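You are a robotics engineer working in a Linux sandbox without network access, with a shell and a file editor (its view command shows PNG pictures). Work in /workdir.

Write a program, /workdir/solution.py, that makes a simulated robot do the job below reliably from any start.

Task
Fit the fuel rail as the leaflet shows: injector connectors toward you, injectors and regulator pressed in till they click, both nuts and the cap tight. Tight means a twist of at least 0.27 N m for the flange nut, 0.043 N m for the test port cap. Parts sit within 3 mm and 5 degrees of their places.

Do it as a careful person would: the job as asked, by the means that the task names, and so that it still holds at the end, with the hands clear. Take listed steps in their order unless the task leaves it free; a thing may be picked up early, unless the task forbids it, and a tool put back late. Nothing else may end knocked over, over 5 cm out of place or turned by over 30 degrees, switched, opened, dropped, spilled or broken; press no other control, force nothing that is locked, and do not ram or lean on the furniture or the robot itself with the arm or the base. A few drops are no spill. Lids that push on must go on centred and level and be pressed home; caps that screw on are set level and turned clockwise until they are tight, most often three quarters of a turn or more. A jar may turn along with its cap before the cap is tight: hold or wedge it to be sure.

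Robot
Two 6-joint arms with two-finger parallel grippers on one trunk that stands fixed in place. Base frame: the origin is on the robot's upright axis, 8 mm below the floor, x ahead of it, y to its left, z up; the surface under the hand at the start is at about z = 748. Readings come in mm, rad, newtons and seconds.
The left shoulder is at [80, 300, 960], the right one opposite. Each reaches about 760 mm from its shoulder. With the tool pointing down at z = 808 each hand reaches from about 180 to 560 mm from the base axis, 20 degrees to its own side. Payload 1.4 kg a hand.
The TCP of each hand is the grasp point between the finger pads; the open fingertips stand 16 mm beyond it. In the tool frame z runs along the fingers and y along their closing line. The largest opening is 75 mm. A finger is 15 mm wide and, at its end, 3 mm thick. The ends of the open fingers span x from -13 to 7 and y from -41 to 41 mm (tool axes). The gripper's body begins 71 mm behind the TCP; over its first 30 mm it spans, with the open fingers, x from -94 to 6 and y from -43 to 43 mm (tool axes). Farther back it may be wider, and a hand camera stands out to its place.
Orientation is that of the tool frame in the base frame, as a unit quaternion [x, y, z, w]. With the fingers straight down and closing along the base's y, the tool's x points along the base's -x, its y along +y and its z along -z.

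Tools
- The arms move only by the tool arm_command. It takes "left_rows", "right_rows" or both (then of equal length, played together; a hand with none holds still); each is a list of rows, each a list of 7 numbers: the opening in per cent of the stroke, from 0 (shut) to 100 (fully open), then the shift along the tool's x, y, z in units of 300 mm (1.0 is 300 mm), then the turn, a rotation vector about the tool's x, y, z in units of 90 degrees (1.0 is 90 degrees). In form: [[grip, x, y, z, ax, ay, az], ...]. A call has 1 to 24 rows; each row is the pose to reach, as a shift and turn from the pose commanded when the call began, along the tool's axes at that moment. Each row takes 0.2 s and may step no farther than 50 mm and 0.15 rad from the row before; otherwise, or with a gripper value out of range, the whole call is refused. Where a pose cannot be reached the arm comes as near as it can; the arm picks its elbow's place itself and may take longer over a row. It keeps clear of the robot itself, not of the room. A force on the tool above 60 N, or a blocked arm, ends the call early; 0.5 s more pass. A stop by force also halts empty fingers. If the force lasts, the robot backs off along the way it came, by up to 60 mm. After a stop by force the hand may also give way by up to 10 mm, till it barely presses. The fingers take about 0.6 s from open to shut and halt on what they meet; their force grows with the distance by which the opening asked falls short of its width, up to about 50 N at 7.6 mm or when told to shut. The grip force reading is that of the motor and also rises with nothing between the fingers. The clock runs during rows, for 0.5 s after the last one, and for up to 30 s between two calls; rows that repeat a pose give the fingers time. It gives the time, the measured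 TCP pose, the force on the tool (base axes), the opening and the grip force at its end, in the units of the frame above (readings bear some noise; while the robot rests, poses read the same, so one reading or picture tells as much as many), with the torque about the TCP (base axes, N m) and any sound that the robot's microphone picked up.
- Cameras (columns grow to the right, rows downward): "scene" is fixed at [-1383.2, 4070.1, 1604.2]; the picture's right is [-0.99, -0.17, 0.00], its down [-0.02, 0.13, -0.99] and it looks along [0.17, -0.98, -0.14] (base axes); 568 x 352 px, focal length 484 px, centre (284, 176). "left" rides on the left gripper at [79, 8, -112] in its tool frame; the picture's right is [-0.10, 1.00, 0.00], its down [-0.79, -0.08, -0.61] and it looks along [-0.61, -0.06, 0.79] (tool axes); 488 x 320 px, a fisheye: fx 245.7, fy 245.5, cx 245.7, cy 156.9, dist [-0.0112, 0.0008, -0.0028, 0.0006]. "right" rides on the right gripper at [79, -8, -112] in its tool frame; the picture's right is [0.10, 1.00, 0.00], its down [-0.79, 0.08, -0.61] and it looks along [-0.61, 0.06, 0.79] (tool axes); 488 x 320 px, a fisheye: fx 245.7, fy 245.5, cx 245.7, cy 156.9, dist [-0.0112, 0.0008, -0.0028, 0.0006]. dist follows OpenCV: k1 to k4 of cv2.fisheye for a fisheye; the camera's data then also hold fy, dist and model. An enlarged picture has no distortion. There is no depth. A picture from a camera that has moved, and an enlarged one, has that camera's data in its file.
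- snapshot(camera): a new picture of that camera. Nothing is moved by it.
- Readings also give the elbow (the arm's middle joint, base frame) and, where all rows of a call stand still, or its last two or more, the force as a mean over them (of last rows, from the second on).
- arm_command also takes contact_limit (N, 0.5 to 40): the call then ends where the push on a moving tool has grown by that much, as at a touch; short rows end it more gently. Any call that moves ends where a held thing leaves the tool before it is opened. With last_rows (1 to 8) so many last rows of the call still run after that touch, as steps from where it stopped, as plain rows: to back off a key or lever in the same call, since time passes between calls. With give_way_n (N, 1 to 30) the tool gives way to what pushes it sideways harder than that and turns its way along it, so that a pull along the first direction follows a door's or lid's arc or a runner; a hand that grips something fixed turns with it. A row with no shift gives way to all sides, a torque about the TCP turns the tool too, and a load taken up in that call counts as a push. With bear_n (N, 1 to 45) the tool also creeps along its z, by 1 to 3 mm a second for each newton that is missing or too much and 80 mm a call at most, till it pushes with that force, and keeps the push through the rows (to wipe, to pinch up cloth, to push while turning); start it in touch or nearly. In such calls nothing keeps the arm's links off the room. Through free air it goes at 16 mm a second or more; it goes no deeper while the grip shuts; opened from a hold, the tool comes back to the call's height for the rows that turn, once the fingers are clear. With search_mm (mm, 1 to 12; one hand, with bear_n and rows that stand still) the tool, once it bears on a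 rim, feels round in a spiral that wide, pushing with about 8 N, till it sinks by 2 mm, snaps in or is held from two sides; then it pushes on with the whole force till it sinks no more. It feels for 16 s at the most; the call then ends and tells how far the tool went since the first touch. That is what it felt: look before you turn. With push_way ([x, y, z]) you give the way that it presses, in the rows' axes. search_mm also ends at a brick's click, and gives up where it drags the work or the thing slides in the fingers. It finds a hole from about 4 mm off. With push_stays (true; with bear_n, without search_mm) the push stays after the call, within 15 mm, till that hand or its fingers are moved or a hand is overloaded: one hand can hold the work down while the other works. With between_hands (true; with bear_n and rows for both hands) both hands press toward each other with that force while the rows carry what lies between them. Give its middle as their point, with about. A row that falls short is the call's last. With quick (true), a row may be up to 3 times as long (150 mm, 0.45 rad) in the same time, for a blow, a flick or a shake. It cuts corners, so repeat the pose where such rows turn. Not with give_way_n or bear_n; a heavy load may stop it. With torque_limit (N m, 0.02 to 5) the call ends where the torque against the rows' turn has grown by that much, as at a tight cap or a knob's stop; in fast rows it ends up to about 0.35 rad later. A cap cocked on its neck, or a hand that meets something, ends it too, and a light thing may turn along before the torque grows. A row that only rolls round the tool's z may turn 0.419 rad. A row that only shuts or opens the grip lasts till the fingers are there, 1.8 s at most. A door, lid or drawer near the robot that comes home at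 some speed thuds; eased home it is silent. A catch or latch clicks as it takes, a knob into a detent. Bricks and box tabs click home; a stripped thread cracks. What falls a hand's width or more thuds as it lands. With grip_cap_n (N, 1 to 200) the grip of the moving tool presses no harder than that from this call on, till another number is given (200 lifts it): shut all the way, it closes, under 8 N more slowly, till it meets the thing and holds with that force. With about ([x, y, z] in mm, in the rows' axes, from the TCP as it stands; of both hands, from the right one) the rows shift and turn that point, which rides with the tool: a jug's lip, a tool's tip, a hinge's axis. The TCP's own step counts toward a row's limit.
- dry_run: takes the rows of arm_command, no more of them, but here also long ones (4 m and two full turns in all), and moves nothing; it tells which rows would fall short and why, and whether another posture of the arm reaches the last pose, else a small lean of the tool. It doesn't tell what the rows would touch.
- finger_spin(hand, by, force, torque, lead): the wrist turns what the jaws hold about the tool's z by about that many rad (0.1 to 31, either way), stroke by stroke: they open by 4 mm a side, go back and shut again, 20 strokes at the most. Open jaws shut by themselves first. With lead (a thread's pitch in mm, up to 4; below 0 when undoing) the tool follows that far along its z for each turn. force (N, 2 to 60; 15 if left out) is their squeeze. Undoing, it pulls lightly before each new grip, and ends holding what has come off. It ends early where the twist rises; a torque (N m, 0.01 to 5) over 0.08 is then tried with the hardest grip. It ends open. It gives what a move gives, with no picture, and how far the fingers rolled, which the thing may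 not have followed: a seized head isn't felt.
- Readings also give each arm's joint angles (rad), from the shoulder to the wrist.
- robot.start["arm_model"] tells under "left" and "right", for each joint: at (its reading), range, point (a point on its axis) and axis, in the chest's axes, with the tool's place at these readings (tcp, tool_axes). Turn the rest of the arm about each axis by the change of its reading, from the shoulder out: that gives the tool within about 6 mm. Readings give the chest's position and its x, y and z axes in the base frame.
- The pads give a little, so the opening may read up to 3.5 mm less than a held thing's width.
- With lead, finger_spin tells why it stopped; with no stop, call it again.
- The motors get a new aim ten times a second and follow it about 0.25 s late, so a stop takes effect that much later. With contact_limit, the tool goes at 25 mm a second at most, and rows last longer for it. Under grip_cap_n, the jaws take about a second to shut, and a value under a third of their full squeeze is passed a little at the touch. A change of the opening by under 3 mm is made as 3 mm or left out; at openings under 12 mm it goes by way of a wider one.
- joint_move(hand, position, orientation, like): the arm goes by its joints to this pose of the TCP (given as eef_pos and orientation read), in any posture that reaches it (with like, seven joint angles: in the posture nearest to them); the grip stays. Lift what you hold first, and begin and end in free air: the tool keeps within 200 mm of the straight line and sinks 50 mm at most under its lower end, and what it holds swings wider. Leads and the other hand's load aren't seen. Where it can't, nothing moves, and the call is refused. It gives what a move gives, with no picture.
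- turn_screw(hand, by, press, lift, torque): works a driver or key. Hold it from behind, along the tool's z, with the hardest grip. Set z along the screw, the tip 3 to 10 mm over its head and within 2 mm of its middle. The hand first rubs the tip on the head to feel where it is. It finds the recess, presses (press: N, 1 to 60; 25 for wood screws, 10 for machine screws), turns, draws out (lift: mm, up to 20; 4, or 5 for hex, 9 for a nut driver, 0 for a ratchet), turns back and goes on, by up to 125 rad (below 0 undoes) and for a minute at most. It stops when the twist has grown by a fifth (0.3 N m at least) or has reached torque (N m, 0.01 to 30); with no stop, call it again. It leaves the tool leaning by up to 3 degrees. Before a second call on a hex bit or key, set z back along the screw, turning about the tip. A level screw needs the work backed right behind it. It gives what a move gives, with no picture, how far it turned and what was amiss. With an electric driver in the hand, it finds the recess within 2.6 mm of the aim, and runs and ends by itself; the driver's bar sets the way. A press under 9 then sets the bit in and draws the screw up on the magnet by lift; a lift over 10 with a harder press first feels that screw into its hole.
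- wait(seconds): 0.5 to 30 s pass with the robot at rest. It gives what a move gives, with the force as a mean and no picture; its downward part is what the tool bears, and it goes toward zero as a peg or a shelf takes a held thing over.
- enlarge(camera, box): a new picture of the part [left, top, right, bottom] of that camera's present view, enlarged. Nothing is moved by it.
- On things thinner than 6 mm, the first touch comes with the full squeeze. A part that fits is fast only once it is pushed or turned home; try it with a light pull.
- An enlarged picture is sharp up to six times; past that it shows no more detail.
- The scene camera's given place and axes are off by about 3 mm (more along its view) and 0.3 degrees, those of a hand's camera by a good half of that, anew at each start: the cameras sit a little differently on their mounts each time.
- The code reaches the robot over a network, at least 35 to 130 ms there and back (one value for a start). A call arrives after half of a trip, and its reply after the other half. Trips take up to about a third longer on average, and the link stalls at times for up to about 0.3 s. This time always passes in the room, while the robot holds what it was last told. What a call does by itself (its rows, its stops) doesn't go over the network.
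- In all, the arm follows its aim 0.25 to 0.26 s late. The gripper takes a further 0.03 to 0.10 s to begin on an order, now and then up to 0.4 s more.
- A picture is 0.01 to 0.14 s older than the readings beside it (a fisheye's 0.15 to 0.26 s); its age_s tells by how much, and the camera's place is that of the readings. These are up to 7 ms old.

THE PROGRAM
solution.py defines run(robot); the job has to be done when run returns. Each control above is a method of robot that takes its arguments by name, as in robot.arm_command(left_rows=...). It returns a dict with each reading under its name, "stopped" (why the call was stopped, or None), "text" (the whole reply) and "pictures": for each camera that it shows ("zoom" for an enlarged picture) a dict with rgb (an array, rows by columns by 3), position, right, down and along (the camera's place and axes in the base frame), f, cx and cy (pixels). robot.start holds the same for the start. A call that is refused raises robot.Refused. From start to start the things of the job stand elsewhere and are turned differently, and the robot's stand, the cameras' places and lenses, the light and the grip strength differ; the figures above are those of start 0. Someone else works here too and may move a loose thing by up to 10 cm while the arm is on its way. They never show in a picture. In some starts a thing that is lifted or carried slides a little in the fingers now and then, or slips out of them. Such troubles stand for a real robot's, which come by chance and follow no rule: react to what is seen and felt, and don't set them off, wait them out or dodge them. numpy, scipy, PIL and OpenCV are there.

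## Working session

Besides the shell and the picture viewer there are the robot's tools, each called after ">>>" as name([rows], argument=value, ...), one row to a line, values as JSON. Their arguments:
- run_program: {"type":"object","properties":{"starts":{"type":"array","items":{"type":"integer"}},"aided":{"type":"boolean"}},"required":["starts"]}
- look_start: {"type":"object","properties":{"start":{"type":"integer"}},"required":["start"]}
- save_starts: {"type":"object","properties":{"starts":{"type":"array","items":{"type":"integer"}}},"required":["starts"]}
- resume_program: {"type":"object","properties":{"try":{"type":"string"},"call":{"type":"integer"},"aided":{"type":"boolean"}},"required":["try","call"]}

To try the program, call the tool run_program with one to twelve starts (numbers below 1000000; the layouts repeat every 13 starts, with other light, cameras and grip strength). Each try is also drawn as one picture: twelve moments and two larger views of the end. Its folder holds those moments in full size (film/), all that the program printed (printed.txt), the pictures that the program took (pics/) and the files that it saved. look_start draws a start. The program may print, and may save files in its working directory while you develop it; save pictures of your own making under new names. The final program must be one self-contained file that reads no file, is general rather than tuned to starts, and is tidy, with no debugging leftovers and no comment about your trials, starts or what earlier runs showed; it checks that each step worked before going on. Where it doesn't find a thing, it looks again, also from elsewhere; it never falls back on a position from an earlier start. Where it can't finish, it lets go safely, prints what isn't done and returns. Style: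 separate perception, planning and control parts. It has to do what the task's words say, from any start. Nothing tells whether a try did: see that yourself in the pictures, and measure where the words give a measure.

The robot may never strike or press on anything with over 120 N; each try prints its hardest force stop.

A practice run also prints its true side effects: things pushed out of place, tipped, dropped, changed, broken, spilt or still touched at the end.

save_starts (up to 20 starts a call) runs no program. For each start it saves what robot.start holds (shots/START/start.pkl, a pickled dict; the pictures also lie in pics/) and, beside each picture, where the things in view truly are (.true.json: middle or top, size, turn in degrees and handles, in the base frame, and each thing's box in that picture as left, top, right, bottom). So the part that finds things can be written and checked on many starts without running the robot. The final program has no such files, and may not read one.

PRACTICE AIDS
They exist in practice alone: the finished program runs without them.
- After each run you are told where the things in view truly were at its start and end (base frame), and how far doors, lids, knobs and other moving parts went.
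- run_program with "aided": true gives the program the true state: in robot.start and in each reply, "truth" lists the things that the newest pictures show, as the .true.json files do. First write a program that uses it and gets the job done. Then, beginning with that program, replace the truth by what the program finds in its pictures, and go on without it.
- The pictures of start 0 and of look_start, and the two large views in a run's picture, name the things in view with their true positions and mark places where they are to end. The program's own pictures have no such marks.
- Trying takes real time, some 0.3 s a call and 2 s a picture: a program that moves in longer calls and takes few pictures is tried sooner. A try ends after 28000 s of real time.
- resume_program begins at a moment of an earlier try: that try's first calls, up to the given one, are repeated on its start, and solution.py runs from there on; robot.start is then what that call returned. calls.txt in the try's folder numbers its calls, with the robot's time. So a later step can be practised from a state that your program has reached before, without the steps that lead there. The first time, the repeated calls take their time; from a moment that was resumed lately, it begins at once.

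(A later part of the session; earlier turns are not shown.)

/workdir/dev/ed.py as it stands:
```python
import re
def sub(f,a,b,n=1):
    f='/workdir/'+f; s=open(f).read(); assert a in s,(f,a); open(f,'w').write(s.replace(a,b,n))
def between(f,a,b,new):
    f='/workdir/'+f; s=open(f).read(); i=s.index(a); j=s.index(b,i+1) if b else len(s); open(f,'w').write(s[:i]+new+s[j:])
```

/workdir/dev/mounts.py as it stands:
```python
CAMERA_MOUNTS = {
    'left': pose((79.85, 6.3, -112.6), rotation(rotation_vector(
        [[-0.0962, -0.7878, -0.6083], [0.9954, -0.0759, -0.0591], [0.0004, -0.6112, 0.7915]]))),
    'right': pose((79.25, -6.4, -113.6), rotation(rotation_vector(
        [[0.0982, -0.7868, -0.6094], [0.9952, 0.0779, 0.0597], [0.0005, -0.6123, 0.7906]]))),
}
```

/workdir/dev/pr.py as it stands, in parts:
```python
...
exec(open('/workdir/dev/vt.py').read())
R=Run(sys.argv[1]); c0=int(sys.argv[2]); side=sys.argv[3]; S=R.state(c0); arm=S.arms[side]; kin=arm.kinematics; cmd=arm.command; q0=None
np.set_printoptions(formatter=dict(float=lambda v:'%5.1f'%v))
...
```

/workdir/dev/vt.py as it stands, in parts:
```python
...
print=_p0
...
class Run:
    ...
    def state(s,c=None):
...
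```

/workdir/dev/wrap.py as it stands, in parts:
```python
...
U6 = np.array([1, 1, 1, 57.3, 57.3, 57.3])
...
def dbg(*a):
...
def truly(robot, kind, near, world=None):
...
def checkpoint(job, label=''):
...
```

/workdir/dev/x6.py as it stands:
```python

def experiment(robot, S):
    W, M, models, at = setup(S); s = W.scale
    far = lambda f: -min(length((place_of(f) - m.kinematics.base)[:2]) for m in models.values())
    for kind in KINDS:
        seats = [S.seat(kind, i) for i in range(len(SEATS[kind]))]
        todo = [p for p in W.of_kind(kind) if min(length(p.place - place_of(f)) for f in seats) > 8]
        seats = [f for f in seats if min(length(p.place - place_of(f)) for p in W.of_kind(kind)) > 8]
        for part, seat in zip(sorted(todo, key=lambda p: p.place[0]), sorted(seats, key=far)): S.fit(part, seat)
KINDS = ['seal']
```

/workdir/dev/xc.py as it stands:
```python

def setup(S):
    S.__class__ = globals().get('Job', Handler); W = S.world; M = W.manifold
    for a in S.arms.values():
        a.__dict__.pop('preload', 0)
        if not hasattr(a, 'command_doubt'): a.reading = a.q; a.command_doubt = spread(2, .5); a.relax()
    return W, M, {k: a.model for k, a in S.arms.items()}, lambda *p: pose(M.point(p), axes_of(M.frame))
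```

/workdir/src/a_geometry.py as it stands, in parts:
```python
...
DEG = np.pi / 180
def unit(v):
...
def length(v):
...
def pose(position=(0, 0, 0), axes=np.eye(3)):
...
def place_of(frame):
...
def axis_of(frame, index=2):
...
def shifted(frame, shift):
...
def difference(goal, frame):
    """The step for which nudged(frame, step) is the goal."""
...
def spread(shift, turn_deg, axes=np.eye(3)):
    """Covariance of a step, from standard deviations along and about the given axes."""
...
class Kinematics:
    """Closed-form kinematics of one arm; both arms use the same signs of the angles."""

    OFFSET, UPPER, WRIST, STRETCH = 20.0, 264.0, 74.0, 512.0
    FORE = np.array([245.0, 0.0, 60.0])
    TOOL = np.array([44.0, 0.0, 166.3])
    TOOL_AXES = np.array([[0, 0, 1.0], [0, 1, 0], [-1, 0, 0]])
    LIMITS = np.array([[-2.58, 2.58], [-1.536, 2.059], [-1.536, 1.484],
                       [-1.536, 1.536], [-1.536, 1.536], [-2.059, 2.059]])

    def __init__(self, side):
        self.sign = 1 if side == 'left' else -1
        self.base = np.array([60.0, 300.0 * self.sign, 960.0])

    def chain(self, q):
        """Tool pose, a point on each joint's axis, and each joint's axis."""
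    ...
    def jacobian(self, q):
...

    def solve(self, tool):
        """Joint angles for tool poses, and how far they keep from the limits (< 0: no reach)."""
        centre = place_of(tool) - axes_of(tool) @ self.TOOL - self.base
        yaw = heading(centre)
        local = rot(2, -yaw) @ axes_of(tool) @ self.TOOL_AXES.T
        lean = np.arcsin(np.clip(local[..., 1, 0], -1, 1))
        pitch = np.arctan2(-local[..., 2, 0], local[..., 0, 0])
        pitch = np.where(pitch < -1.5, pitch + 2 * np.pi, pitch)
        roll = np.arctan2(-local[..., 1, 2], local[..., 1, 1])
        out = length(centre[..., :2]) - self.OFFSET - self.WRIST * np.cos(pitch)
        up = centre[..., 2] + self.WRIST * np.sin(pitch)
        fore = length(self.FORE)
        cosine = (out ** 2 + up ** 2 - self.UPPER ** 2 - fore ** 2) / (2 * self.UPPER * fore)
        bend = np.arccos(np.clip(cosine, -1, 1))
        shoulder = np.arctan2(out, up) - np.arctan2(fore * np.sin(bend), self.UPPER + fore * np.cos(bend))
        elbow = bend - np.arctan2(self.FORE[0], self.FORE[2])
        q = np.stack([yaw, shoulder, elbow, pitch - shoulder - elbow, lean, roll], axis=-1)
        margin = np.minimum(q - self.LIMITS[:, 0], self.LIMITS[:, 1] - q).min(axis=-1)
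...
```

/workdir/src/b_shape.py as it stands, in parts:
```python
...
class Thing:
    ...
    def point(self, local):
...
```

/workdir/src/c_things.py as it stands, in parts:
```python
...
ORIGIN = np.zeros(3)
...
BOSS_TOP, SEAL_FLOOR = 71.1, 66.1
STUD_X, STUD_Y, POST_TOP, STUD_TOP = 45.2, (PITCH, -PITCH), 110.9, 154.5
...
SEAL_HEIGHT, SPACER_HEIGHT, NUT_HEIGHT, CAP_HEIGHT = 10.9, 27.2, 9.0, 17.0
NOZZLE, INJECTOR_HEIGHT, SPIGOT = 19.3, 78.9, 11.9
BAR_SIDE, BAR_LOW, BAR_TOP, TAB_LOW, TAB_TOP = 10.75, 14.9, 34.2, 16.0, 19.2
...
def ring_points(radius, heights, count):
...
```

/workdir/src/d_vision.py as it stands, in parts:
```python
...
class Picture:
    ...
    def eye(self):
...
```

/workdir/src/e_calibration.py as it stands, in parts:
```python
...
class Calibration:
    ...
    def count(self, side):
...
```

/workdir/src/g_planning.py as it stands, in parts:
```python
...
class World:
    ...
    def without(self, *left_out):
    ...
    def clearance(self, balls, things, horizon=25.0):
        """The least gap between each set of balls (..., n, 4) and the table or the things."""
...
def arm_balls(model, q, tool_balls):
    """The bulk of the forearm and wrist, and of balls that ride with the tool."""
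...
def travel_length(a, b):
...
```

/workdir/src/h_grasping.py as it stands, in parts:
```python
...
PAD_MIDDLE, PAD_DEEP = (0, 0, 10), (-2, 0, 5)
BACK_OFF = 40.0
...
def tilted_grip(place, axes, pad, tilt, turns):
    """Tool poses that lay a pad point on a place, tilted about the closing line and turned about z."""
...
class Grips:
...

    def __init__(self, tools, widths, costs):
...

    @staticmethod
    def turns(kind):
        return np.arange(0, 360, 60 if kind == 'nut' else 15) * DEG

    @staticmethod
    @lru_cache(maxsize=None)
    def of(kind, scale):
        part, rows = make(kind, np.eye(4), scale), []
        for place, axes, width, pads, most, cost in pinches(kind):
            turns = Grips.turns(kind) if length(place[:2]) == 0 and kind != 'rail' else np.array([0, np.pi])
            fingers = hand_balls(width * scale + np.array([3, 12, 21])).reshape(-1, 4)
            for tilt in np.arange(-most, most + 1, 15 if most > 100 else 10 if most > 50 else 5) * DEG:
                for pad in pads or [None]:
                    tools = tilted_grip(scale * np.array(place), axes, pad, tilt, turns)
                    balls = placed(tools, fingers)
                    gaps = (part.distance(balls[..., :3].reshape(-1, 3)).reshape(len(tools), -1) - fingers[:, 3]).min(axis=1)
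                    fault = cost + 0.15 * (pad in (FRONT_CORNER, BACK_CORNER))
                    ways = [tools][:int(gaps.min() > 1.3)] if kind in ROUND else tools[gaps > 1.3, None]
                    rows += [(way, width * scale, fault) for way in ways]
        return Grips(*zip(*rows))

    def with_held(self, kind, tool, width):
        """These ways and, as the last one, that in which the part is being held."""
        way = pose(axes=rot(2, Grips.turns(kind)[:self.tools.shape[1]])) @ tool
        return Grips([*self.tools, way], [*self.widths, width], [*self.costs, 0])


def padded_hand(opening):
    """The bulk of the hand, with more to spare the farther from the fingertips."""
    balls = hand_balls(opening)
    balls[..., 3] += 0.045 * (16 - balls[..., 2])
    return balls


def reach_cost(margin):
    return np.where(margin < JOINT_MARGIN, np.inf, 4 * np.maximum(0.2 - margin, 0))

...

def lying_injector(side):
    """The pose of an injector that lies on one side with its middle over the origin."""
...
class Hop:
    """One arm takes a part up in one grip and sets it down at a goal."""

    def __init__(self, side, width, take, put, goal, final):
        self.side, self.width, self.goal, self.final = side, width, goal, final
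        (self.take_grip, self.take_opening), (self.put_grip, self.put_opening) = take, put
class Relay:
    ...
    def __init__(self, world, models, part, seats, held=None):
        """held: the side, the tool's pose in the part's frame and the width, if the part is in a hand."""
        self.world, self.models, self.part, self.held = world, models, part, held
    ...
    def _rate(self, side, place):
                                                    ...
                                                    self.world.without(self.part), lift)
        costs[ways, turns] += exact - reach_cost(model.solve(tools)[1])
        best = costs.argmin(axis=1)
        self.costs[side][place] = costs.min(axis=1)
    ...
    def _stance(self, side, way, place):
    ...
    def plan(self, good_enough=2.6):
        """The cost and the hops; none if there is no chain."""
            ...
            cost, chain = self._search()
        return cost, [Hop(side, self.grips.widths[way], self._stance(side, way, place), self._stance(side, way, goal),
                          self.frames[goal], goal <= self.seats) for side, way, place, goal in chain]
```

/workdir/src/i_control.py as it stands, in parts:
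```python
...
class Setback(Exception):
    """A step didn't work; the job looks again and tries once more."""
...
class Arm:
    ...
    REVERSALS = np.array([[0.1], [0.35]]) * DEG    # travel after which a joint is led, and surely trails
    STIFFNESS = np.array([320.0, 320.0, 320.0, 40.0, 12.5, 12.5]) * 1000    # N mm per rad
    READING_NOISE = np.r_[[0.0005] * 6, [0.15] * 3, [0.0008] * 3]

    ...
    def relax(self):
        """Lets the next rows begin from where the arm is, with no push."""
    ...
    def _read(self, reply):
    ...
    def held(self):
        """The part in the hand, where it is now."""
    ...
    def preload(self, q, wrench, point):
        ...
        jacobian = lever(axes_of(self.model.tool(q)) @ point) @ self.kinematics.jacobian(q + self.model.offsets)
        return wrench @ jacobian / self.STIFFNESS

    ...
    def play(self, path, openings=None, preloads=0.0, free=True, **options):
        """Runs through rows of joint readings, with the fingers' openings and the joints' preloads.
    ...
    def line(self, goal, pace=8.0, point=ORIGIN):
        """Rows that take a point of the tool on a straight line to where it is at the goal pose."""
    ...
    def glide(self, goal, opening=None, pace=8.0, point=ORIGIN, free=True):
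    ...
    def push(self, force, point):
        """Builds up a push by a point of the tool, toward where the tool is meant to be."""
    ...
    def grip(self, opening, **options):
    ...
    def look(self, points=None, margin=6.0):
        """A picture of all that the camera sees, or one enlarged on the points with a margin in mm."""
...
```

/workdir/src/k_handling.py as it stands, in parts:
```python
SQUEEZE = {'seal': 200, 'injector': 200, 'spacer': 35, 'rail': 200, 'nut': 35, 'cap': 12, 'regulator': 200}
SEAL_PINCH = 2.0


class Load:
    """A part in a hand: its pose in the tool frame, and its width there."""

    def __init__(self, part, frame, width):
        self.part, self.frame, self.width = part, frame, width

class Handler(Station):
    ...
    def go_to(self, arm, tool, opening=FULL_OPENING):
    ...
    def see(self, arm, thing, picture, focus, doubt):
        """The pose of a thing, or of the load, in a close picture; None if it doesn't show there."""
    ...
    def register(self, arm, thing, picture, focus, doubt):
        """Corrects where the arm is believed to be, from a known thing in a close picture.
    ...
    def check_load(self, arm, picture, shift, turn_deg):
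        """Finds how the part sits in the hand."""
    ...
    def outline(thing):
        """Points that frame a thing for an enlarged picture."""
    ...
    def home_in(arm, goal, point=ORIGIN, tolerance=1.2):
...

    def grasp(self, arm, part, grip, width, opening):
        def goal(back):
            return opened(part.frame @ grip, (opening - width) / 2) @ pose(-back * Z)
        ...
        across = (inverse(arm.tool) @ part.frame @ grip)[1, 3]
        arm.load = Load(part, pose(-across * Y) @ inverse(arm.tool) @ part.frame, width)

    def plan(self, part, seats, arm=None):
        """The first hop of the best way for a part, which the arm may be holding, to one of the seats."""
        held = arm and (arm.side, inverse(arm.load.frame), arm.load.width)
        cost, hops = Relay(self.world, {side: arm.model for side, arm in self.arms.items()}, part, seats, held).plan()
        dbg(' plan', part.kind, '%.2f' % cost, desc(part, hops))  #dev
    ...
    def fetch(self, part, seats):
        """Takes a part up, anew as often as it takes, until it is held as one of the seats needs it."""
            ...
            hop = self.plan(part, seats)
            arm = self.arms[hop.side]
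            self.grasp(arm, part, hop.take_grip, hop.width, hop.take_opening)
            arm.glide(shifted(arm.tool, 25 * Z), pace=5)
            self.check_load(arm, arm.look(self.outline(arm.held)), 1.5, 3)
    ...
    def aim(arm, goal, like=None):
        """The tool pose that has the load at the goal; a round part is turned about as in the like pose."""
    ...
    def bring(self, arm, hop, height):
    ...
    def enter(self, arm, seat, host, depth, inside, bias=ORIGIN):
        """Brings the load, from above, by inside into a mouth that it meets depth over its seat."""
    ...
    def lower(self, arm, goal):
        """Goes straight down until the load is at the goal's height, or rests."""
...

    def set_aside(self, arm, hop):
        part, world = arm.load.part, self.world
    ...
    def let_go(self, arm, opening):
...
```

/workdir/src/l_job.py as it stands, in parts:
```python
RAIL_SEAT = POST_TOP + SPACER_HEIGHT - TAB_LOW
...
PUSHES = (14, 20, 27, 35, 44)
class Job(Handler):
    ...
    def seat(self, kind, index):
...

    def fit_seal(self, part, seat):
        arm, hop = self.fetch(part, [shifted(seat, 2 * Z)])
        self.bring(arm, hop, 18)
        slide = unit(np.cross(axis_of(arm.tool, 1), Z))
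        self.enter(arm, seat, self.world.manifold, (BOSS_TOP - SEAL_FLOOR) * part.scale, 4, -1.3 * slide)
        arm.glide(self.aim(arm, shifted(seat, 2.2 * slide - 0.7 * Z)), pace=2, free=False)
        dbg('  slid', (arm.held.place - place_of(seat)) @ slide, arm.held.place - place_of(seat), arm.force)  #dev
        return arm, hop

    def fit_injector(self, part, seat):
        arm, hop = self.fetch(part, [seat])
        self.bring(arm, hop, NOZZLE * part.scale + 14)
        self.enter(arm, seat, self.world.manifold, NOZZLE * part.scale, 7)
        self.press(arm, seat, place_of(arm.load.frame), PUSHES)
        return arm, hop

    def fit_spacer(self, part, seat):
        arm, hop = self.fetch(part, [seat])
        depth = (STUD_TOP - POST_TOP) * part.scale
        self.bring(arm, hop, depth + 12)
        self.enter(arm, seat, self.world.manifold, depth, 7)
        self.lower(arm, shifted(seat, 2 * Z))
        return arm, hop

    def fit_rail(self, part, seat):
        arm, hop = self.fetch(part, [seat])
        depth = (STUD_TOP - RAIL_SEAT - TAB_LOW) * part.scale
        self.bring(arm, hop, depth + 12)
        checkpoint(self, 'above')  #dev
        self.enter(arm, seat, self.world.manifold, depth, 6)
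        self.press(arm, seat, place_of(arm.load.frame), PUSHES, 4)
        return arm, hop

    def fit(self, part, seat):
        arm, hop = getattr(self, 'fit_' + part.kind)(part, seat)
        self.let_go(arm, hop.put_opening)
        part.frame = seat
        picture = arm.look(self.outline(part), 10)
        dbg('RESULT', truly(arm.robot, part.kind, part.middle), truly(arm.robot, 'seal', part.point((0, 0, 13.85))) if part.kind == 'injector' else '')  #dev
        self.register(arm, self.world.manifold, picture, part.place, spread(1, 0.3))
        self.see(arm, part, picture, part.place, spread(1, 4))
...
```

```bash
cd /workdir && cat > /tmp/e.py <<'EOF'
exec(open('/workdir/dev/ed.py').read())
f='src/h_grasping.py'
sub('src/a_geometry.py',"    LIMITS = ","    STIFFNESS = np.array([320.0, 320.0, 320.0, 40.0, 12.5, 12.5]) * 1000    # N mm per rad\n    LIMITS = ")
sub('src/a_geometry.py',"    def solve(self, tool):",'''    def sag(self, q):
        """By how many mm the tool gives way to each newton from below."""
        return self.jacobian(q)[..., 2, :] ** 2 @ (1 / self.STIFFNESS)

    def solve(self, tool):''')
between('src/i_control.py',"    STIFFNESS = ","    READING_NOISE","")
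sub('src/i_control.py',"self.STIFFNESS","self.kinematics.STIFFNESS")
sub(f,"def lying_injector(",'''def press_stance(world, model, start, spot, opening, things):
    """The cost, the tool pose and the point of the tool for pressing down on a spot with the fingertips."""
    tilts = np.arange(-30, 61, 10) * DEG
    tips = np.repeat([(1 + 5 * np.sign(tilt), 0, 16) for tilt in tilts], 24, axis=0)
    tools = np.concatenate([tilted_grip(spot, np.eye(3), tip, tilt, np.arange(24) * np.pi / 12)
                            for tilt, tip in zip(tilts, tips[::24])])
    q, margins = model.solve(np.stack([tools, shifted(tools, 10 * Z), tools @ pose(-BACK_OFF * Z)]))
    room = world.clearance(arm_balls(model, q, padded_hand(opening)), things, 8).min(axis=0)
    costs = (reach_cost(margins.min(axis=0)) + np.where(room > 1, 0.1 * (8 - room), np.inf)
             + 0.5 * model.kinematics.sag(q[0]) + travel_length(start, q[0]) / 2000)
    return costs.min(), tools[costs.argmin()], tips[costs.argmin()]


def lying_injector(''')
sub(f,"    def __init__(self, side, width, take, put, goal, final):\n        self.side, self.width, self.goal, self.final = side, width, goal, final",
 "    def __init__(self, side, width, firm, take, put, goal, final):\n        self.side, self.width, self.firm, self.goal, self.final = side, width, firm, goal, final")
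between(f,"        return cost, [Hop(",None,"""        return cost, [Hop(side, self.grips.widths[way], self.grips.costs[way] < 1, self._stance(side, way, place),
                          self._stance(side, way, goal), self.frames[goal], goal <= self.seats)
                      for side, way, place, goal in chain]
""")
sub(f,"        costs[ways, turns] += exact - reach_cost(model.solve(tools)[1])\n","""        q, margins = model.solve(tools)
        pressed = 0 < place <= self.seats and self.part.kind in ('injector', 'regulator')
        costs[ways, turns] += exact - reach_cost(margins) + 0.2 * pressed * model.kinematics.sag(q)
""")
sub(f,"    def with_held(self, kind, tool, width):","    def with_held(self, kind, tool, width, firm):")
sub(f,"[*self.costs, 0])","[*self.costs, 0 if firm else 1])")
sub(f,"the tool's pose in the part's frame and the width, if","the tool's pose in the part's frame, the width and firmness, if")
f='src/k_handling.py'
sub(f,"""    \"\"\"A part in a hand: its pose in the tool frame, and its width there.\"\"\"

    def __init__(self, part, frame, width):
        self.part, self.frame, self.width = part, frame, width""","""    \"\"\"A part in a hand: its pose in the tool frame, its width there, and whether it cannot swivel.\"\"\"

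    def __init__(self, part, frame, width, firm):
        self.part, self.frame, self.width, self.firm = part, frame, width, firm""")
sub(f,"    def grasp(self, arm, part, grip, width, opening):\n","    def grasp(self, part, hop):\n        arm, grip, width, opening = self.arms[hop.side], hop.take_grip, hop.width, hop.take_opening\n\n")
sub(f,"@ part.frame, width)\n","@ part.frame, width, hop.firm)\n        return arm\n")
sub(f,"            arm = self.arms[hop.side]\n            self.grasp(arm, part, hop.take_grip, hop.width, hop.take_opening)\n","            arm = self.grasp(part, hop)\n")
sub(f,"arm.load.width)\n        cost","arm.load.width, arm.load.firm)\n        cost")
between(f,"    @staticmethod\n    def press(","    def set_aside(",'''    @staticmethod
    def bear_down(arm, point, forces, snaps):
        """Pushes down by a point of the tool, harder and harder, until so many snaps are heard."""
        heard = arm.text.count('snap')
        for force in np.unique(np.minimum(forces, MOST_SAG / arm.kinematics.sag(arm.q))):
            if heard < snaps:
                arm.push(-force * Z, point)
                heard += arm.text.count('snap')
                dbg('  press %.0f' % force, difference(arm.tool @ pose(point), arm.intended_tool @ pose(point)) * U6, arm.force, arm.width)  #dev
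        arm.push(ORIGIN, point)
        dbg('  eased', difference(arm.tool @ pose(point), arm.intended_tool @ pose(point)) * U6, arm.force)  #dev
        return heard + arm.text.count('snap')

    def press(self, arm, seat, forces, snaps=1):
        """Pushes the load down to its seat; returns how often it snapped."""
        arm.relax()
        arm.play(arm.line(shifted(arm.tool, (place_of(seat) - arm.held.place)[2] * Z), 3), free=False)
        return self.bear_down(arm, np.array(PAD_MIDDLE), forces, snaps)

    def tamp(self, part, spot, opening, forces):
        """Presses on a spot of a part with the fingertips; returns the arm and whether it snapped."""
        options = [(*press_stance(self.world, arm.model, arm.q, spot, opening, self.world.without(part)), arm)
                   for arm in self.arms.values()]
        cost, tool, tip, arm = min(options, key=lambda option: option[0])
        if not np.isfinite(cost):
            raise Setback(f'no hand can press on the {part.kind}')
        dbg(' tamp', arm.side, cost, tip, arm.kinematics.sag(arm.model.solve(tool)[0]))  #dev
        self.go_to(arm, shifted(tool, 8 * Z) @ pose(-18 * Z), opening)
        self.register(arm, self.world.manifold, arm.look(spot[None], 85), spot, spread(2.5, 0.3))
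        self.home_in(arm, shifted(tool, 7 * Z), tip, 2)
        arm.glide(tool, pace=3, free=False)
        heard = self.bear_down(arm, tip, forces, 1)
        arm.glide(shifted(tool, 6 * Z) @ pose(-25 * Z))
        return arm, heard

''')
sub(f,"SEAL_PINCH = 2.0\n","SEAL_PINCH, MOST_SAG = 1.5, 62.0\n")
f='src/l_job.py'
between(f,"    def fit_seal(",None,'''    def fit_seal(self, part, seat):
        arm, hop = self.fetch(part, [shifted(seat, 2 * Z)])
        self.bring(arm, hop, 18)
        self.enter(arm, seat, self.world.manifold, (BOSS_TOP - SEAL_FLOOR) * part.scale, 4)
        self.let_go(arm, hop.put_opening)
        part.frame = seat
        return self.tamp(part, part.point(SEAL_HEIGHT * Z), 15 * part.scale, [17])[0]

    def fit_injector(self, part, seat):
        arm, hop = self.fetch(part, [seat])
        self.bring(arm, hop, NOZZLE * part.scale + 14)
        self.enter(arm, seat, self.world.manifold, NOZZLE * part.scale, 7)
        if not hop.firm:
            self.lower(arm, shifted(seat, Z))
        if not (hop.firm and self.press(arm, seat, PUSHES)):
            self.let_go(arm, hop.put_opening)
            part.frame = shifted(seat, 2 * Z)
            hop = self.plan(part, [seat])
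            arm = self.grasp(part, hop)
            self.press(arm, seat, PUSHES)
        self.let_go(arm, hop.put_opening)
        return arm

    def fit_spacer(self, part, seat):
        arm, hop = self.fetch(part, [seat])
        depth = (STUD_TOP - POST_TOP) * part.scale
        self.bring(arm, hop, depth + 12)
        self.enter(arm, seat, self.world.manifold, depth, 7)
        self.lower(arm, shifted(seat, 2 * Z))
        self.let_go(arm, hop.put_opening)
        return arm

    def fit_rail(self, part, seat):
        arm, hop = self.fetch(part, [seat])
        depth = (STUD_TOP - RAIL_SEAT - TAB_LOW) * part.scale
        self.bring(arm, hop, depth + 12)
        checkpoint(self, 'above')  #dev
        self.enter(arm, seat, self.world.manifold, depth, 6)
        self.press(arm, seat, PUSHES, 4)
        self.let_go(arm, hop.put_opening)
        return arm

    def fit(self, part, seat):
        arm = getattr(self, 'fit_' + part.kind)(part, seat)
        part.frame = seat
        picture = arm.look(self.outline(part), 10)
        dbg('RESULT', truly(arm.robot, part.kind, part.middle), truly(arm.robot, 'seal', part.point((0, 0, 13.85))) if part.kind == 'injector' else '')  #dev
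        self.register(arm, self.world.manifold, picture, part.place, spread(1, 0.3))
        self.see(arm, part, picture, part.place, spread(1, 4))
        arm.grip(arm.asked); checkpoint(self, part.kind)  #dev
''')
sub('dev/x6.py',"['seal']","['seal', 'injector', 'spacer']")
EOF
python3 /tmp/e.py; python3 dev/build.py exp=dev/xc.py,dev/x6.py state=025_start22:148,025_start24:126,025_start19:132
```

```text
2681 lines
```

>>> resume_program(try="025_start22", call=148, aided=true)

```text
start 22: the program ran to its end; ended at 614 s after 133 calls; force stops 0; side effects: fr injector0 is still touched; picture: runs/037_start22/film.png
truly, at the start (base frame, mm): injector seal middle [334.0, 389.0, 765.0], turned -104.0 degrees; injector seal middle [389.0, 375.0, 765.0], turned -104.0 degrees; injector seal middle [444.0, 362.0, 765.0], turned -104.0 degrees; injector seal middle [498.0, 348.0, 765.0], turned -104.0 degrees; fuel rail middle [358.0, 47.0, 757.0], turned -83.0 degrees; rail spacer middle [445.0, -245.0, 766.0], turned -84.0 degrees; rail spacer middle [501.0, -240.0, 766.0], turned -84.0 degrees; green injector middle [291.0, 458.0, 744.0], turned -171.0 degrees; green injector middle [606.0, 213.0, 744.0], turned -24.0 degrees; green injector middle [481.0, 238.0, 745.0], turned 83.0 degrees; green injector middle [353.0, 498.0, 744.0], turned 121.0 degrees; flange nut middle [451.0, -305.0, 758.0], turned -84.0 degrees; flange nut middle [507.0, -300.0, 758.0], turned -84.0 degrees; pressure regulator middle [569.0, -160.0, 752.0], turned -55.0 degrees; test port cap middle [568.0, -293.0, 761.0], turned -84.0 degrees; nut driver middle [464.0, -421.0, 804.0], turned -109.0 degrees
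truly, at the end (base frame, mm): injector seal middle [478.0, -7.0, 802.0], turned 126.0 degrees; injector seal middle [486.0, -86.0, 803.0], turned -142.0 degrees; injector seal middle [470.0, 73.0, 802.0], turned -42.0 degrees; injector seal middle [463.0, 153.0, 802.0], turned -9.0 degrees; fuel rail middle [358.0, 47.0, 757.0], turned -83.0 degrees; rail spacer middle [445.0, -245.0, 766.0], turned -84.0 degrees; rail spacer middle [501.0, -240.0, 766.0], turned -84.0 degrees; green injector middle [314.0, 333.0, 801.0], turned -119.0 degrees; green injector middle [606.0, 213.0, 744.0], turned -24.0 degrees; green injector middle [481.0, 238.0, 745.0], turned 83.0 degrees; green injector middle [353.0, 498.0, 744.0], turned 121.0 degrees; flange nut middle [451.0, -305.0, 758.0], turned -84.0 degrees; flange nut middle [507.0, -300.0, 758.0], turned -84.0 degrees; pressure regulator middle [569.0, -160.0, 752.0], turned -55.0 degrees; test port cap middle [568.0, -293.0, 761.0], turned -84.0 degrees; injector block middle [408.0, 336.0, 748.0], turned -104.0 degrees
CRASH <run_path>.Setback: the left arm cannot reach there
```

```bash
cd /workdir && cut -c1-200 runs/037*/dbg.txt | grep -v " see \|at grip\|gripped"
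```

```text
[148]  plan seal 1.59 L(10/0>9/0)
[161]   over seal true-believed [ 2.01 -2.67  1.76] yaw 126 tilt 1
[162]   entered [-0.54 -0.14 -3.24] wanted -4 [-3.3  2.9  3.9]
[164]  tamp left 0.8551429275627678 [ 6.  0. 16.] 1.0636117424610636
[171]   press 17 [-0.91  1.32 -5.25  0.47  0.38  0.13] [-1.82  1.6  17.16] 13.3
[172]   eased [ 0.06  0.07 -0.44  0.1   0.1   0.11] [ 1.7  -0.89  3.81]
[174] RESULT seal true-believed [ 0.98 -3.06 -0.39] yaw 126 tilt 0 
[175] CHECKPOINT 175 seal cpu 3
[175]  plan seal 1.68 L(29/0>29/0)
[189]   over seal true-believed [-0.65 -1.85  0.15] yaw -144 tilt 1
[190]   entered [-0.02 -0.27 -1.48] wanted -4 [ 3.5 -1.7  4. ]
[192]  tamp right 0.9812479238392371 [ 6.  0. 16.] 0.8580807682645769
[200]   press 17 [-0.1  -0.5  -2.24 -0.26 -0.12  0.21] [-1.75 -0.56 13.38] 12.9
[201]   eased [ 2.19  1.24  2.37  0.11 -0.55  0.25] [-1.28 -1.06  0.71]
[203] RESULT seal true-believed [ 1.   -2.66  0.61] yaw -142 tilt 6 
[204] CHECKPOINT 204 seal cpu 6
[204]  plan seal 1.33 L(0/0>0/0)
[219]   over seal true-believed [ 0.61 -3.97  1.17] yaw -39 tilt 1
[220]   entered [ 0.01 -0.18 -2.87] wanted -4 [ 6.1 -1.9  0.1]
[222]  tamp left 0.7379265960393522 [ 6.  0. 16.] 0.8248880699750755
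[227]   press 17 [-2.14  0.95 -4.6   0.31  0.71 -0.04] [-0.9 -0.8 16.6] 12.8
[228]   eased [-1.27  0.16 -0.87 -0.1   0.59  0.02] [-1.2  0.1  7. ]
[230] RESULT seal true-believed [ 0.96 -2.45 -0.39] yaw -42 tilt 0 
[231] CHECKPOINT 231 seal cpu 9
[231]  plan seal 1.33 L(0/0>0/0)
[244]   over seal true-believed [ 1.26 -3.86  1.37] yaw -9 tilt 1
[245]   entered [-0.97 -0.62 -3.96] wanted -4 [-5.   1.5  4.6]
[247]  tamp left 0.6441019737560866 [ 6.  0. 16.] 0.6942328294040361
[252]   press 17 [-1.66 -0.04 -4.74 -0.02  0.19 -0.37] [ 0.  -0.5 15.3] 13.1
[253]   eased [-0.21  0.05 -1.5   0.06 -0.06 -0.42] [-0.7 -0.2  5.4]
[255] RESULT seal true-believed [ 1.94 -1.85 -0.39] yaw -9 tilt 0 
[256] CHECKPOINT 256 seal cpu 12
[256]  plan injector 4.77 Lw16@0,72(30/3>59/0)up319,336 Lw22@0,36(29/0>29/0)
[271]   over injector true-believed [ 0.57 -0.87 -0.8 ] yaw -119 tilt 1
[272]   entered [ 3.13  9.13 -0.6 ] wanted -8 [0.  2.  7.8]
[274]   over injector true-believed [ 0.26 -0.59 -0.98] yaw -119 tilt 8
[275]   entered [ 3.19  7.06 -1.48] wanted -8 [0.4 0.5 3.9]
[277]   over injector true-believed [ 0.57 -0.7  -1.13] yaw -118 tilt 13
[279]   entered [ 2.27  5.55 -1.5 ] wanted -8 [-0.8  2.8  3.7]
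[281]   over injector true-believed [ 1.56 -0.87  0.07] yaw -119 tilt 12
[281] seats, key=far)): S.fit(part, seat)
  File "solution.py", line 2554, in fit
    arm = getattr(self, 'fit_' + part.kind)(part, seat)
  File "solution.py", line 2520, in fit_injector
    arm, hop = self.fetch(part, [seat])
  File "solution.py", line 2398, in fetch
    self.set_aside(arm, hop)
  File "solution.py", line 2474, in set_aside
    self.enter(arm, hop.goal, block, depth, 8)
  File "solution.py", line 2422, in enter
    arm.glide(self.aim(arm, shifted(seat, bias + aside + (depth - inside) * Z)), pace=3, point=place_of(arm.load.frame), free=False)
  File "solution.py", line 2046, in glide
    rows = self.line(goal, pace, point)
  File "solution.py", line 2042, in line
    return self.rows(nudged(start, steps) @ pose(-point), pace)
  File "solution.py", line 2035, in rows
    raise Setback(f'the {self.side} arm cannot reach there')
<run_path>.Setback: the left arm cannot reach there
[281] wall 189 cpu 17 calls wall 173
```

```bash
cd /workdir && cut -c1-200 runs/037*/dbg.txt | sed -n '/^.256.  plan/,/^.277/p'; python3 dev/ms.py 037 3 0.8 257 274
```

```text
[256]  plan injector 4.77 Lw16@0,72(30/3>59/0)up319,336 Lw22@0,36(29/0>29/0)
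[258]    see  injector m 0.77 n 459 [-0.11  0.75  0.05] [-0.36  0.68  0.05]
[260]    see  injector m 0.78 n 509 [ 0.19  0.01 -0.24] [0.15 0.48 0.11]
[263]   at grip [0.92 1.43 0.3 ] [ 0.7  3.  -0.8]
[264]   gripped 11.7 13.7 [0.43 0.47 0.16] [-0.35 -0.2  -0.02]
[266]    see held injector m 0.75 n 445 [-0.27  0.17 -0.31] [ 0.16 -0.37  2.96]
[269]    see  seal block m 0.77 n 360 [ 1.66  0.77 -1.38] [0.14 0.13 0.05]
[271]    see held injector m 0.77 n 346 [-0.1   0.18 -0.04] [ 0.29 -0.61 -0.22]
[271]    see  seal block m 0.73 n 347 [-0.62 -0.18 -0.64] [ 0.15  0.16 -0.04]
[271]   over injector true-believed [ 0.57 -0.87 -0.8 ] yaw -119 tilt 1
[272]   entered [ 3.13  9.13 -0.6 ] wanted -8 [0.  2.  7.8]
[274]    see held injector m 0.77 n 325 [-0.08 -0.29  0.47] [-5.99  3.26 -0.19]
[274]    see  seal block m 0.74 n 328 [0.12 0.01 0.32] [0.13 0.15 0.01]
[274]   over injector true-believed [ 0.26 -0.59 -0.98] yaw -119 tilt 8
[275]   entered [ 3.19  7.06 -1.48] wanted -8 [0.4 0.5 3.9]
[277]    see held injector m 0.73 n 381 [0.25 0.33 0.39] [-10.46   5.36   0.45]
```

View /workdir/pics/a.png

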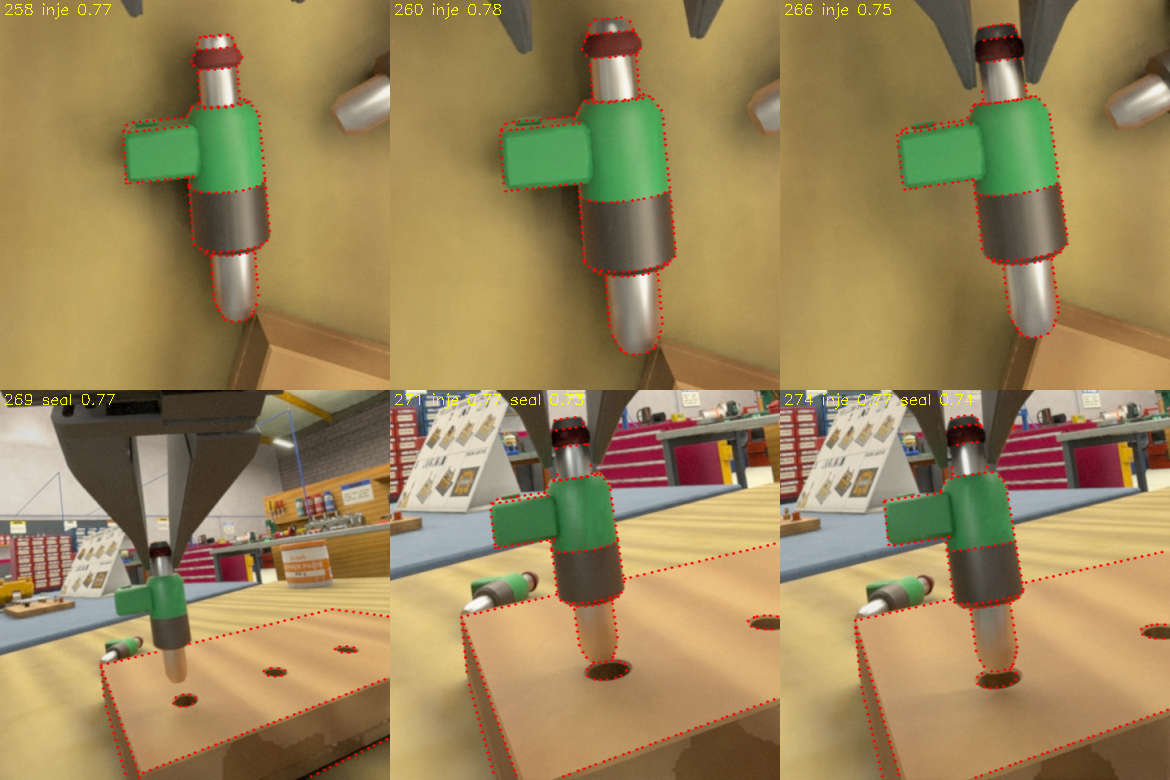

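```bash
cd /workdir && cat > /tmp/e.py <<'EOF'
exec(open('/workdir/dev/ed.py').read())
f='src/k_handling.py'
between(f,"    def enter(","    def lower(",'''    def sight(self, arm, host, mouth):
        """Looks at the load and at the mouth in its host; returns the line of sight."""
        picture = arm.look(np.vstack([self.outline(arm.held), mouth + ring_points(18, [-15, 0], 6)]), 4)
        self.check_load(arm, picture, 1, 3)
        self.register(arm, host, picture, mouth, spread(0.6, 0.2))
        dbg('  sight', arm.held.place - mouth, truly(arm.robot, arm.load.part.kind, arm.held.middle))  #dev
        return unit(mouth - picture.eye)

    def enter(self, arm, seat, host, depth, inside):
        """Brings the load, from above, by inside into a mouth that it meets depth over its seat.

        One picture leaves the distance in doubt; a load that rests on the rim is known to be level with it.
        """
        def move(height, pace):
            arm.glide(self.aim(arm, shifted(seat, (depth + height) * Z + aside - error)), None, pace,
                      place_of(arm.load.frame), height > 0)
            dbg('  at', height, arm.held.place + error - mouth, arm.force)  #dev
            return (mouth - arm.held.place - error)[2]

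        mouth, aside, error = place_of(seat) + depth * Z, ORIGIN, ORIGIN
        self.register(arm, host, arm.look(mouth[None], 85), mouth, spread(2.5, 0.3))
        move(5, 8)
        self.sight(arm, host, mouth)
        for aside in np.vstack([ORIGIN, ORIGIN, ORIGIN, ring_points(1.3, [0], 5)]):
            if length((arm.held.place + error - mouth)[:2]) > 1.5 or axis_of(arm.held.frame)[2] < np.cos(1.5 * DEG):
                move(4, 5)
            if move(-3.5, 3) > min(1.5, inside - 3) and (inside < 5 or move(-inside, 3) > inside - 3.5):
                return
            sight = self.sight(arm, host, mouth)
            error = sight * (mouth - arm.held.place)[2] * sight[2] / (sight[2] ** 2 + 0.1)
            dbg('  touch error', error, 'sight', sight, 'miss', arm.held.place + error - mouth)  #dev
            arm.glide(shifted(arm.tool, 4 * Z), pace=4)
        raise Setback(f'the {arm.load.part.kind} does not go in')

''')
EOF
python3 /tmp/e.py; python3 dev/build.py exp=dev/xc.py,dev/x6.py state=037:256
```

```text
2695 lines
```

>>> resume_program(try="037_start22", call=256, aided=true)

```text
start 22: the program ran to its end; ended at 618 s after 27 calls; force stops 0; side effects: none; picture: runs/038_start22/film.png
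truly, at the start (base frame, mm): injector seal middle [334.0, 389.0, 765.0], turned -104.0 degrees; injector seal middle [389.0, 375.0, 765.0], turned -104.0 degrees; injector seal middle [444.0, 362.0, 765.0], turned -104.0 degrees; injector seal middle [498.0, 348.0, 765.0], turned -104.0 degrees; fuel rail middle [358.0, 47.0, 757.0], turned -83.0 degrees; rail spacer middle [445.0, -245.0, 766.0], turned -84.0 degrees; rail spacer middle [501.0, -240.0, 766.0], turned -84.0 degrees; green injector middle [291.0, 458.0, 744.0], turned -171.0 degrees; green injector middle [606.0, 213.0, 744.0], turned -24.0 degrees; green injector middle [481.0, 238.0, 745.0], turned 83.0 degrees; green injector middle [353.0, 498.0, 744.0], turned 121.0 degrees; flange nut middle [451.0, -305.0, 758.0], turned -84.0 degrees; flange nut middle [507.0, -300.0, 758.0], turned -84.0 degrees; pressure regulator middle [569.0, -160.0, 752.0], turned -55.0 degrees; test port cap middle [568.0, -293.0, 761.0], turned -84.0 degrees; nut driver middle [464.0, -421.0, 804.0], turned -109.0 degrees
truly, at the end (base frame, mm): injector seal middle [478.0, -7.0, 802.0], turned 126.0 degrees; injector seal middle [486.0, -86.0, 803.0], turned -142.0 degrees; injector seal middle [475.0, 246.0, 756.0], turned 43.0 degrees; injector seal middle [463.0, 152.0, 802.0], turned -3.0 degrees; fuel rail middle [358.0, 47.0, 757.0], turned -83.0 degrees; rail spacer middle [445.0, -245.0, 766.0], turned -84.0 degrees; rail spacer middle [501.0, -240.0, 766.0], turned -84.0 degrees; green injector middle [313.0, 338.0, 778.0], turned -118.0 degrees; green injector middle [606.0, 213.0, 744.0], turned -24.0 degrees; green injector middle [481.0, 238.0, 745.0], turned 83.0 degrees; green injector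 middle [353.0, 498.0, 744.0], turned 121.0 degrees; flange nut middle [451.0, -305.0, 758.0], turned -84.0 degrees; flange nut middle [507.0, -300.0, 758.0], turned -84.0 degrees; pressure regulator middle [569.0, -160.0, 752.0], turned -55.0 degrees; test port cap middle [568.0, -293.0, 761.0], turned -84.0 degrees; injector block middle [408.0, 336.0, 748.0], turned -104.0 degrees
CRASH <run_path>.Setback: the left arm was stopped: out of reach
```

```bash
cd /workdir && cut -c1-200 runs/038*/dbg.txt | grep -v " see \|at grip\|gripped"
```

```text
[256]  plan injector 4.77 Lw16@0,72(30/3>59/0)up319,336 Lw22@0,36(29/0>29/0)
[268]   at 5 [-2.14 -0.81  3.94] [-1.  -1.5  1.8]
[269]   sight [-1.39 -0.12  4.19] injector true-believed [ 0.84 -1.02 -0.82] yaw -119 tilt 1
[270]   at -3.5 [ 0.63  5.45 -0.3 ] [-1.6  1.7  5. ]
[271]   sight [-2.12  1.62  0.76] injector true-believed [ 0.31 -0.37 -1.4 ] yaw -118 tilt 5
[271]   touch error [ 0.59  0.92 -0.45] sight [ 0.5   0.78 -0.38] miss [-1.52  2.54  0.31]
[273]   at 4 [-2.4  -1.03  2.66] [-1.2  2.   0.1]
[274]   at -3.5 [-0.74  6.52  0.16] [-1.  -0.7  3.9]
[275]   sight [-3.81 -0.33  0.58] injector true-believed [ 0.71 -1.81 -1.2 ] yaw -118 tilt 6
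[275]   touch error [ 0.47  0.73 -0.28] sight [ 0.51  0.8  -0.3 ] miss [-3.35  0.4   0.3 ]
[277]   at 4 [-2.59  0.71  2.91] [-0.9  0.9  2.4]
[278]   at -3.5 [ 1.1  -0.2  -3.78] [-1.5  4.4  0.7]
[279]   at -8 [ 1.19  0.08 -8.49] [-1.1  1.   1.3]
[280]   lowered [1.22 2.05 1.82] [0.1 0.3 4.4]
[282]  plan injector 1.41 Lw22@0,36(29/1>29/0)
[283] TEXT None ["left hand out of reach, approached as far as the arm can: row 8 (row 8: the arm would meet the robot's body; short by 3.0 mm and 0.052 rad)"]
[283] .py", line 2538, in fit_injector
    arm, hop = self.fetch(part, [seat])
  File "solution.py", line 2390, in fetch
    arm = self.grasp(part, hop)
  File "solution.py", line 2359, in grasp
    self.go_to(arm, part.frame @ grip @ pose(-BACK_OFF * Z), opening)
  File "solution.py", line 2297, in go_to
    self.go(arm, q, opening)
  File "solution.py", line 2115, in go
    arm.travel(route, None if arm.load else opening)
  File "solution.py", line 2030, in travel
    self.play(rows, np.where(arriving, self.asked if opening is None else opening, self.asked))
  File "solution.py", line 2010, in play
    self._send(np.array([self._lead(path[row], preloads[row]) for row in rows]), openings[rows], options)
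  File "solution.py", line 1987, in _send
    raise Setback(f'the {self.side} arm was stopped: {reply["stopped"] or "out of reach"}')
<run_path>.Setback: the left arm was stopped: out of reach
[283] wall 46 cpu 5 calls wall 41
```

```bash
cd /workdir && python3 - <<'EOF'
exec(open('/workdir/dev/vt.py').read())
R=Run('038'); S=Run('037').state(256); arm=S.arms['left']
for c in (266,268,273,277,282,283):
    arm._read(R.by[c]['reply']); print(c,arm.q,R.by[c]['reply']['left_elbow'],arm.kinematics.chain(arm.q)[1][3:5].ravel())
EOF
sed -i 's/S=R.state(c0)/S=Run(os.environ.get("FROM",sys.argv[1])).state(c0)/' dev/pr.py; FROM=037 python3 dev/pr.py 038 256 left 264 279 | grep lag | cut -c1-100;  cut -c1-200 runs/038*/dbg.txt | grep  " see "
```

```text
266 [-0.4   0.04  1.03  0.33  1.   -1.28] [88.0, 287.9, 1224.0] [ 245.08  222.47 1037.94  256.92  217.51  965.07]
268 [-0.39  0.06  1.05  0.27  1.   -1.26] [93.7, 286.1, 1222.9] [ 243.45  225.24 1030.15  256.06  220.1   957.42]
273 [-0.43  0.12  1.04  0.3   1.07 -1.35] [107.9, 278.0, 1222.1] [ 246.83  215.14 1021.52  254.2   211.79  947.97]
277 [-0.47  0.2   1.03  0.33  1.17 -1.45] [125.2, 266.0, 1219.1] [ 248.54  203.34 1007.67  249.58  202.81  933.68]
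282 [-0.65  0.37  0.89  0.74  1.17 -1.93] [152.0, 228.9, 1206.0] [257.7  149.61 990.78 233.44 168.07 923.35]
283 [-0.47  0.26  0.9   0.68  0.89 -1.42] [137.8, 260.9, 1215.0] [ 274.02  192.19 1014.55  256.69  200.92  943.14]
265 lag [ -0.0  -0.4   0.2  -0.3   0.7  -0.4] tau [  0.0   0.3   1.4   1.0  -0.0   0.1] dq [  0.0   
266 lag [  0.1  -0.3   0.4  -0.7   0.9   0.1] tau [ -0.3   0.3   0.2  -0.1  -0.3  -0.1] dq [-39.8  -
268 lag [  0.3   0.3  -0.1  -0.7   0.9   0.9] tau [  0.3   0.3   0.2  -0.0   0.1   0.0] dq [-39.2  -
270 lag [ -0.0   0.4  -0.3  -0.4  -1.6  -0.6] tau [ -0.5   0.6  -0.0  -0.4  -0.8  -0.2] dq [-38.4  -
272 lag [ -0.2   0.0  -0.2   0.3   0.1   0.3] tau [  0.2  -0.7  -0.5   0.0   0.5   0.1] dq [-38.2  -
273 lag [  0.1   0.4  -0.3   0.1   1.2  -0.2] tau [ -0.5  -0.2  -0.7  -0.4  -0.1  -0.1] dq [-41.8  -
274 lag [  0.1   0.2  -0.0  -1.1  -1.0  -0.1] tau [  0.1   0.6   0.3  -0.1  -0.4  -0.1] dq [-41.7  -
276 lag [  0.0  -0.3  -0.2   0.9   0.2   0.2] tau [  0.8  -0.4   0.3   0.5   0.9   0.2] dq [-41.5  -
277 lag [ -0.1   0.2  -0.2   0.0   1.1  -0.8] tau [ -0.3   0.2  -0.2  -0.3  -0.3  -0.1] dq [-44.5  -
278 lag [ -0.0   0.3  -0.1   0.1   0.8  -0.7] tau [ -1.2  -0.4  -1.3  -0.6  -0.4  -0.2] dq [-44.6   
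279 lag [  0.1  -0.1   0.2  -0.7   0.2   0.1] tau [ -0.3  -0.0  -0.5  -0.3  -0.3  -0.1] dq [-44.6   
[258]    see  injector m 0.78 n 454 [ 0.06  0.57 -0.42] [-0.35  0.61  0.02]
[260]    see  injector m 0.79 n 506 [-0.    0.29 -0.14] [0.11 0.49 0.14]
[264]    see held injector m 0.75 n 454 [-0.29 -0.05 -0.37] [ 0.2  -0.5   1.67]
[267]    see  seal block m 0.75 n 334 [ 1.22  0.43 -1.17] [ 0.13  0.21 -0.01]
[269]    see held injector m 0.78 n 367 [-0.15 -0.06  0.02] [ 0.65 -0.58 -0.59]
[269]    see  seal block m 0.72 n 334 [-0.2  -0.01 -0.19] [ 0.15  0.14 -0.02]
[271]    see held injector m 0.76 n 357 [-0.06 -0.06  0.32] [-3.68  2.21 -0.18]
[271]    see  seal block m 0.74 n 324 [ 0.16 -0.46 -0.85] [0.06 0.18 0.  ]
[275]    see held injector m 0.76 n 366 [0.06 0.15 0.39] [-5.02  2.62  0.12]
[275]    see  seal block m 0.72 n 329 [-0.45  0.34  0.31] [0.1  0.23 0.03]
```

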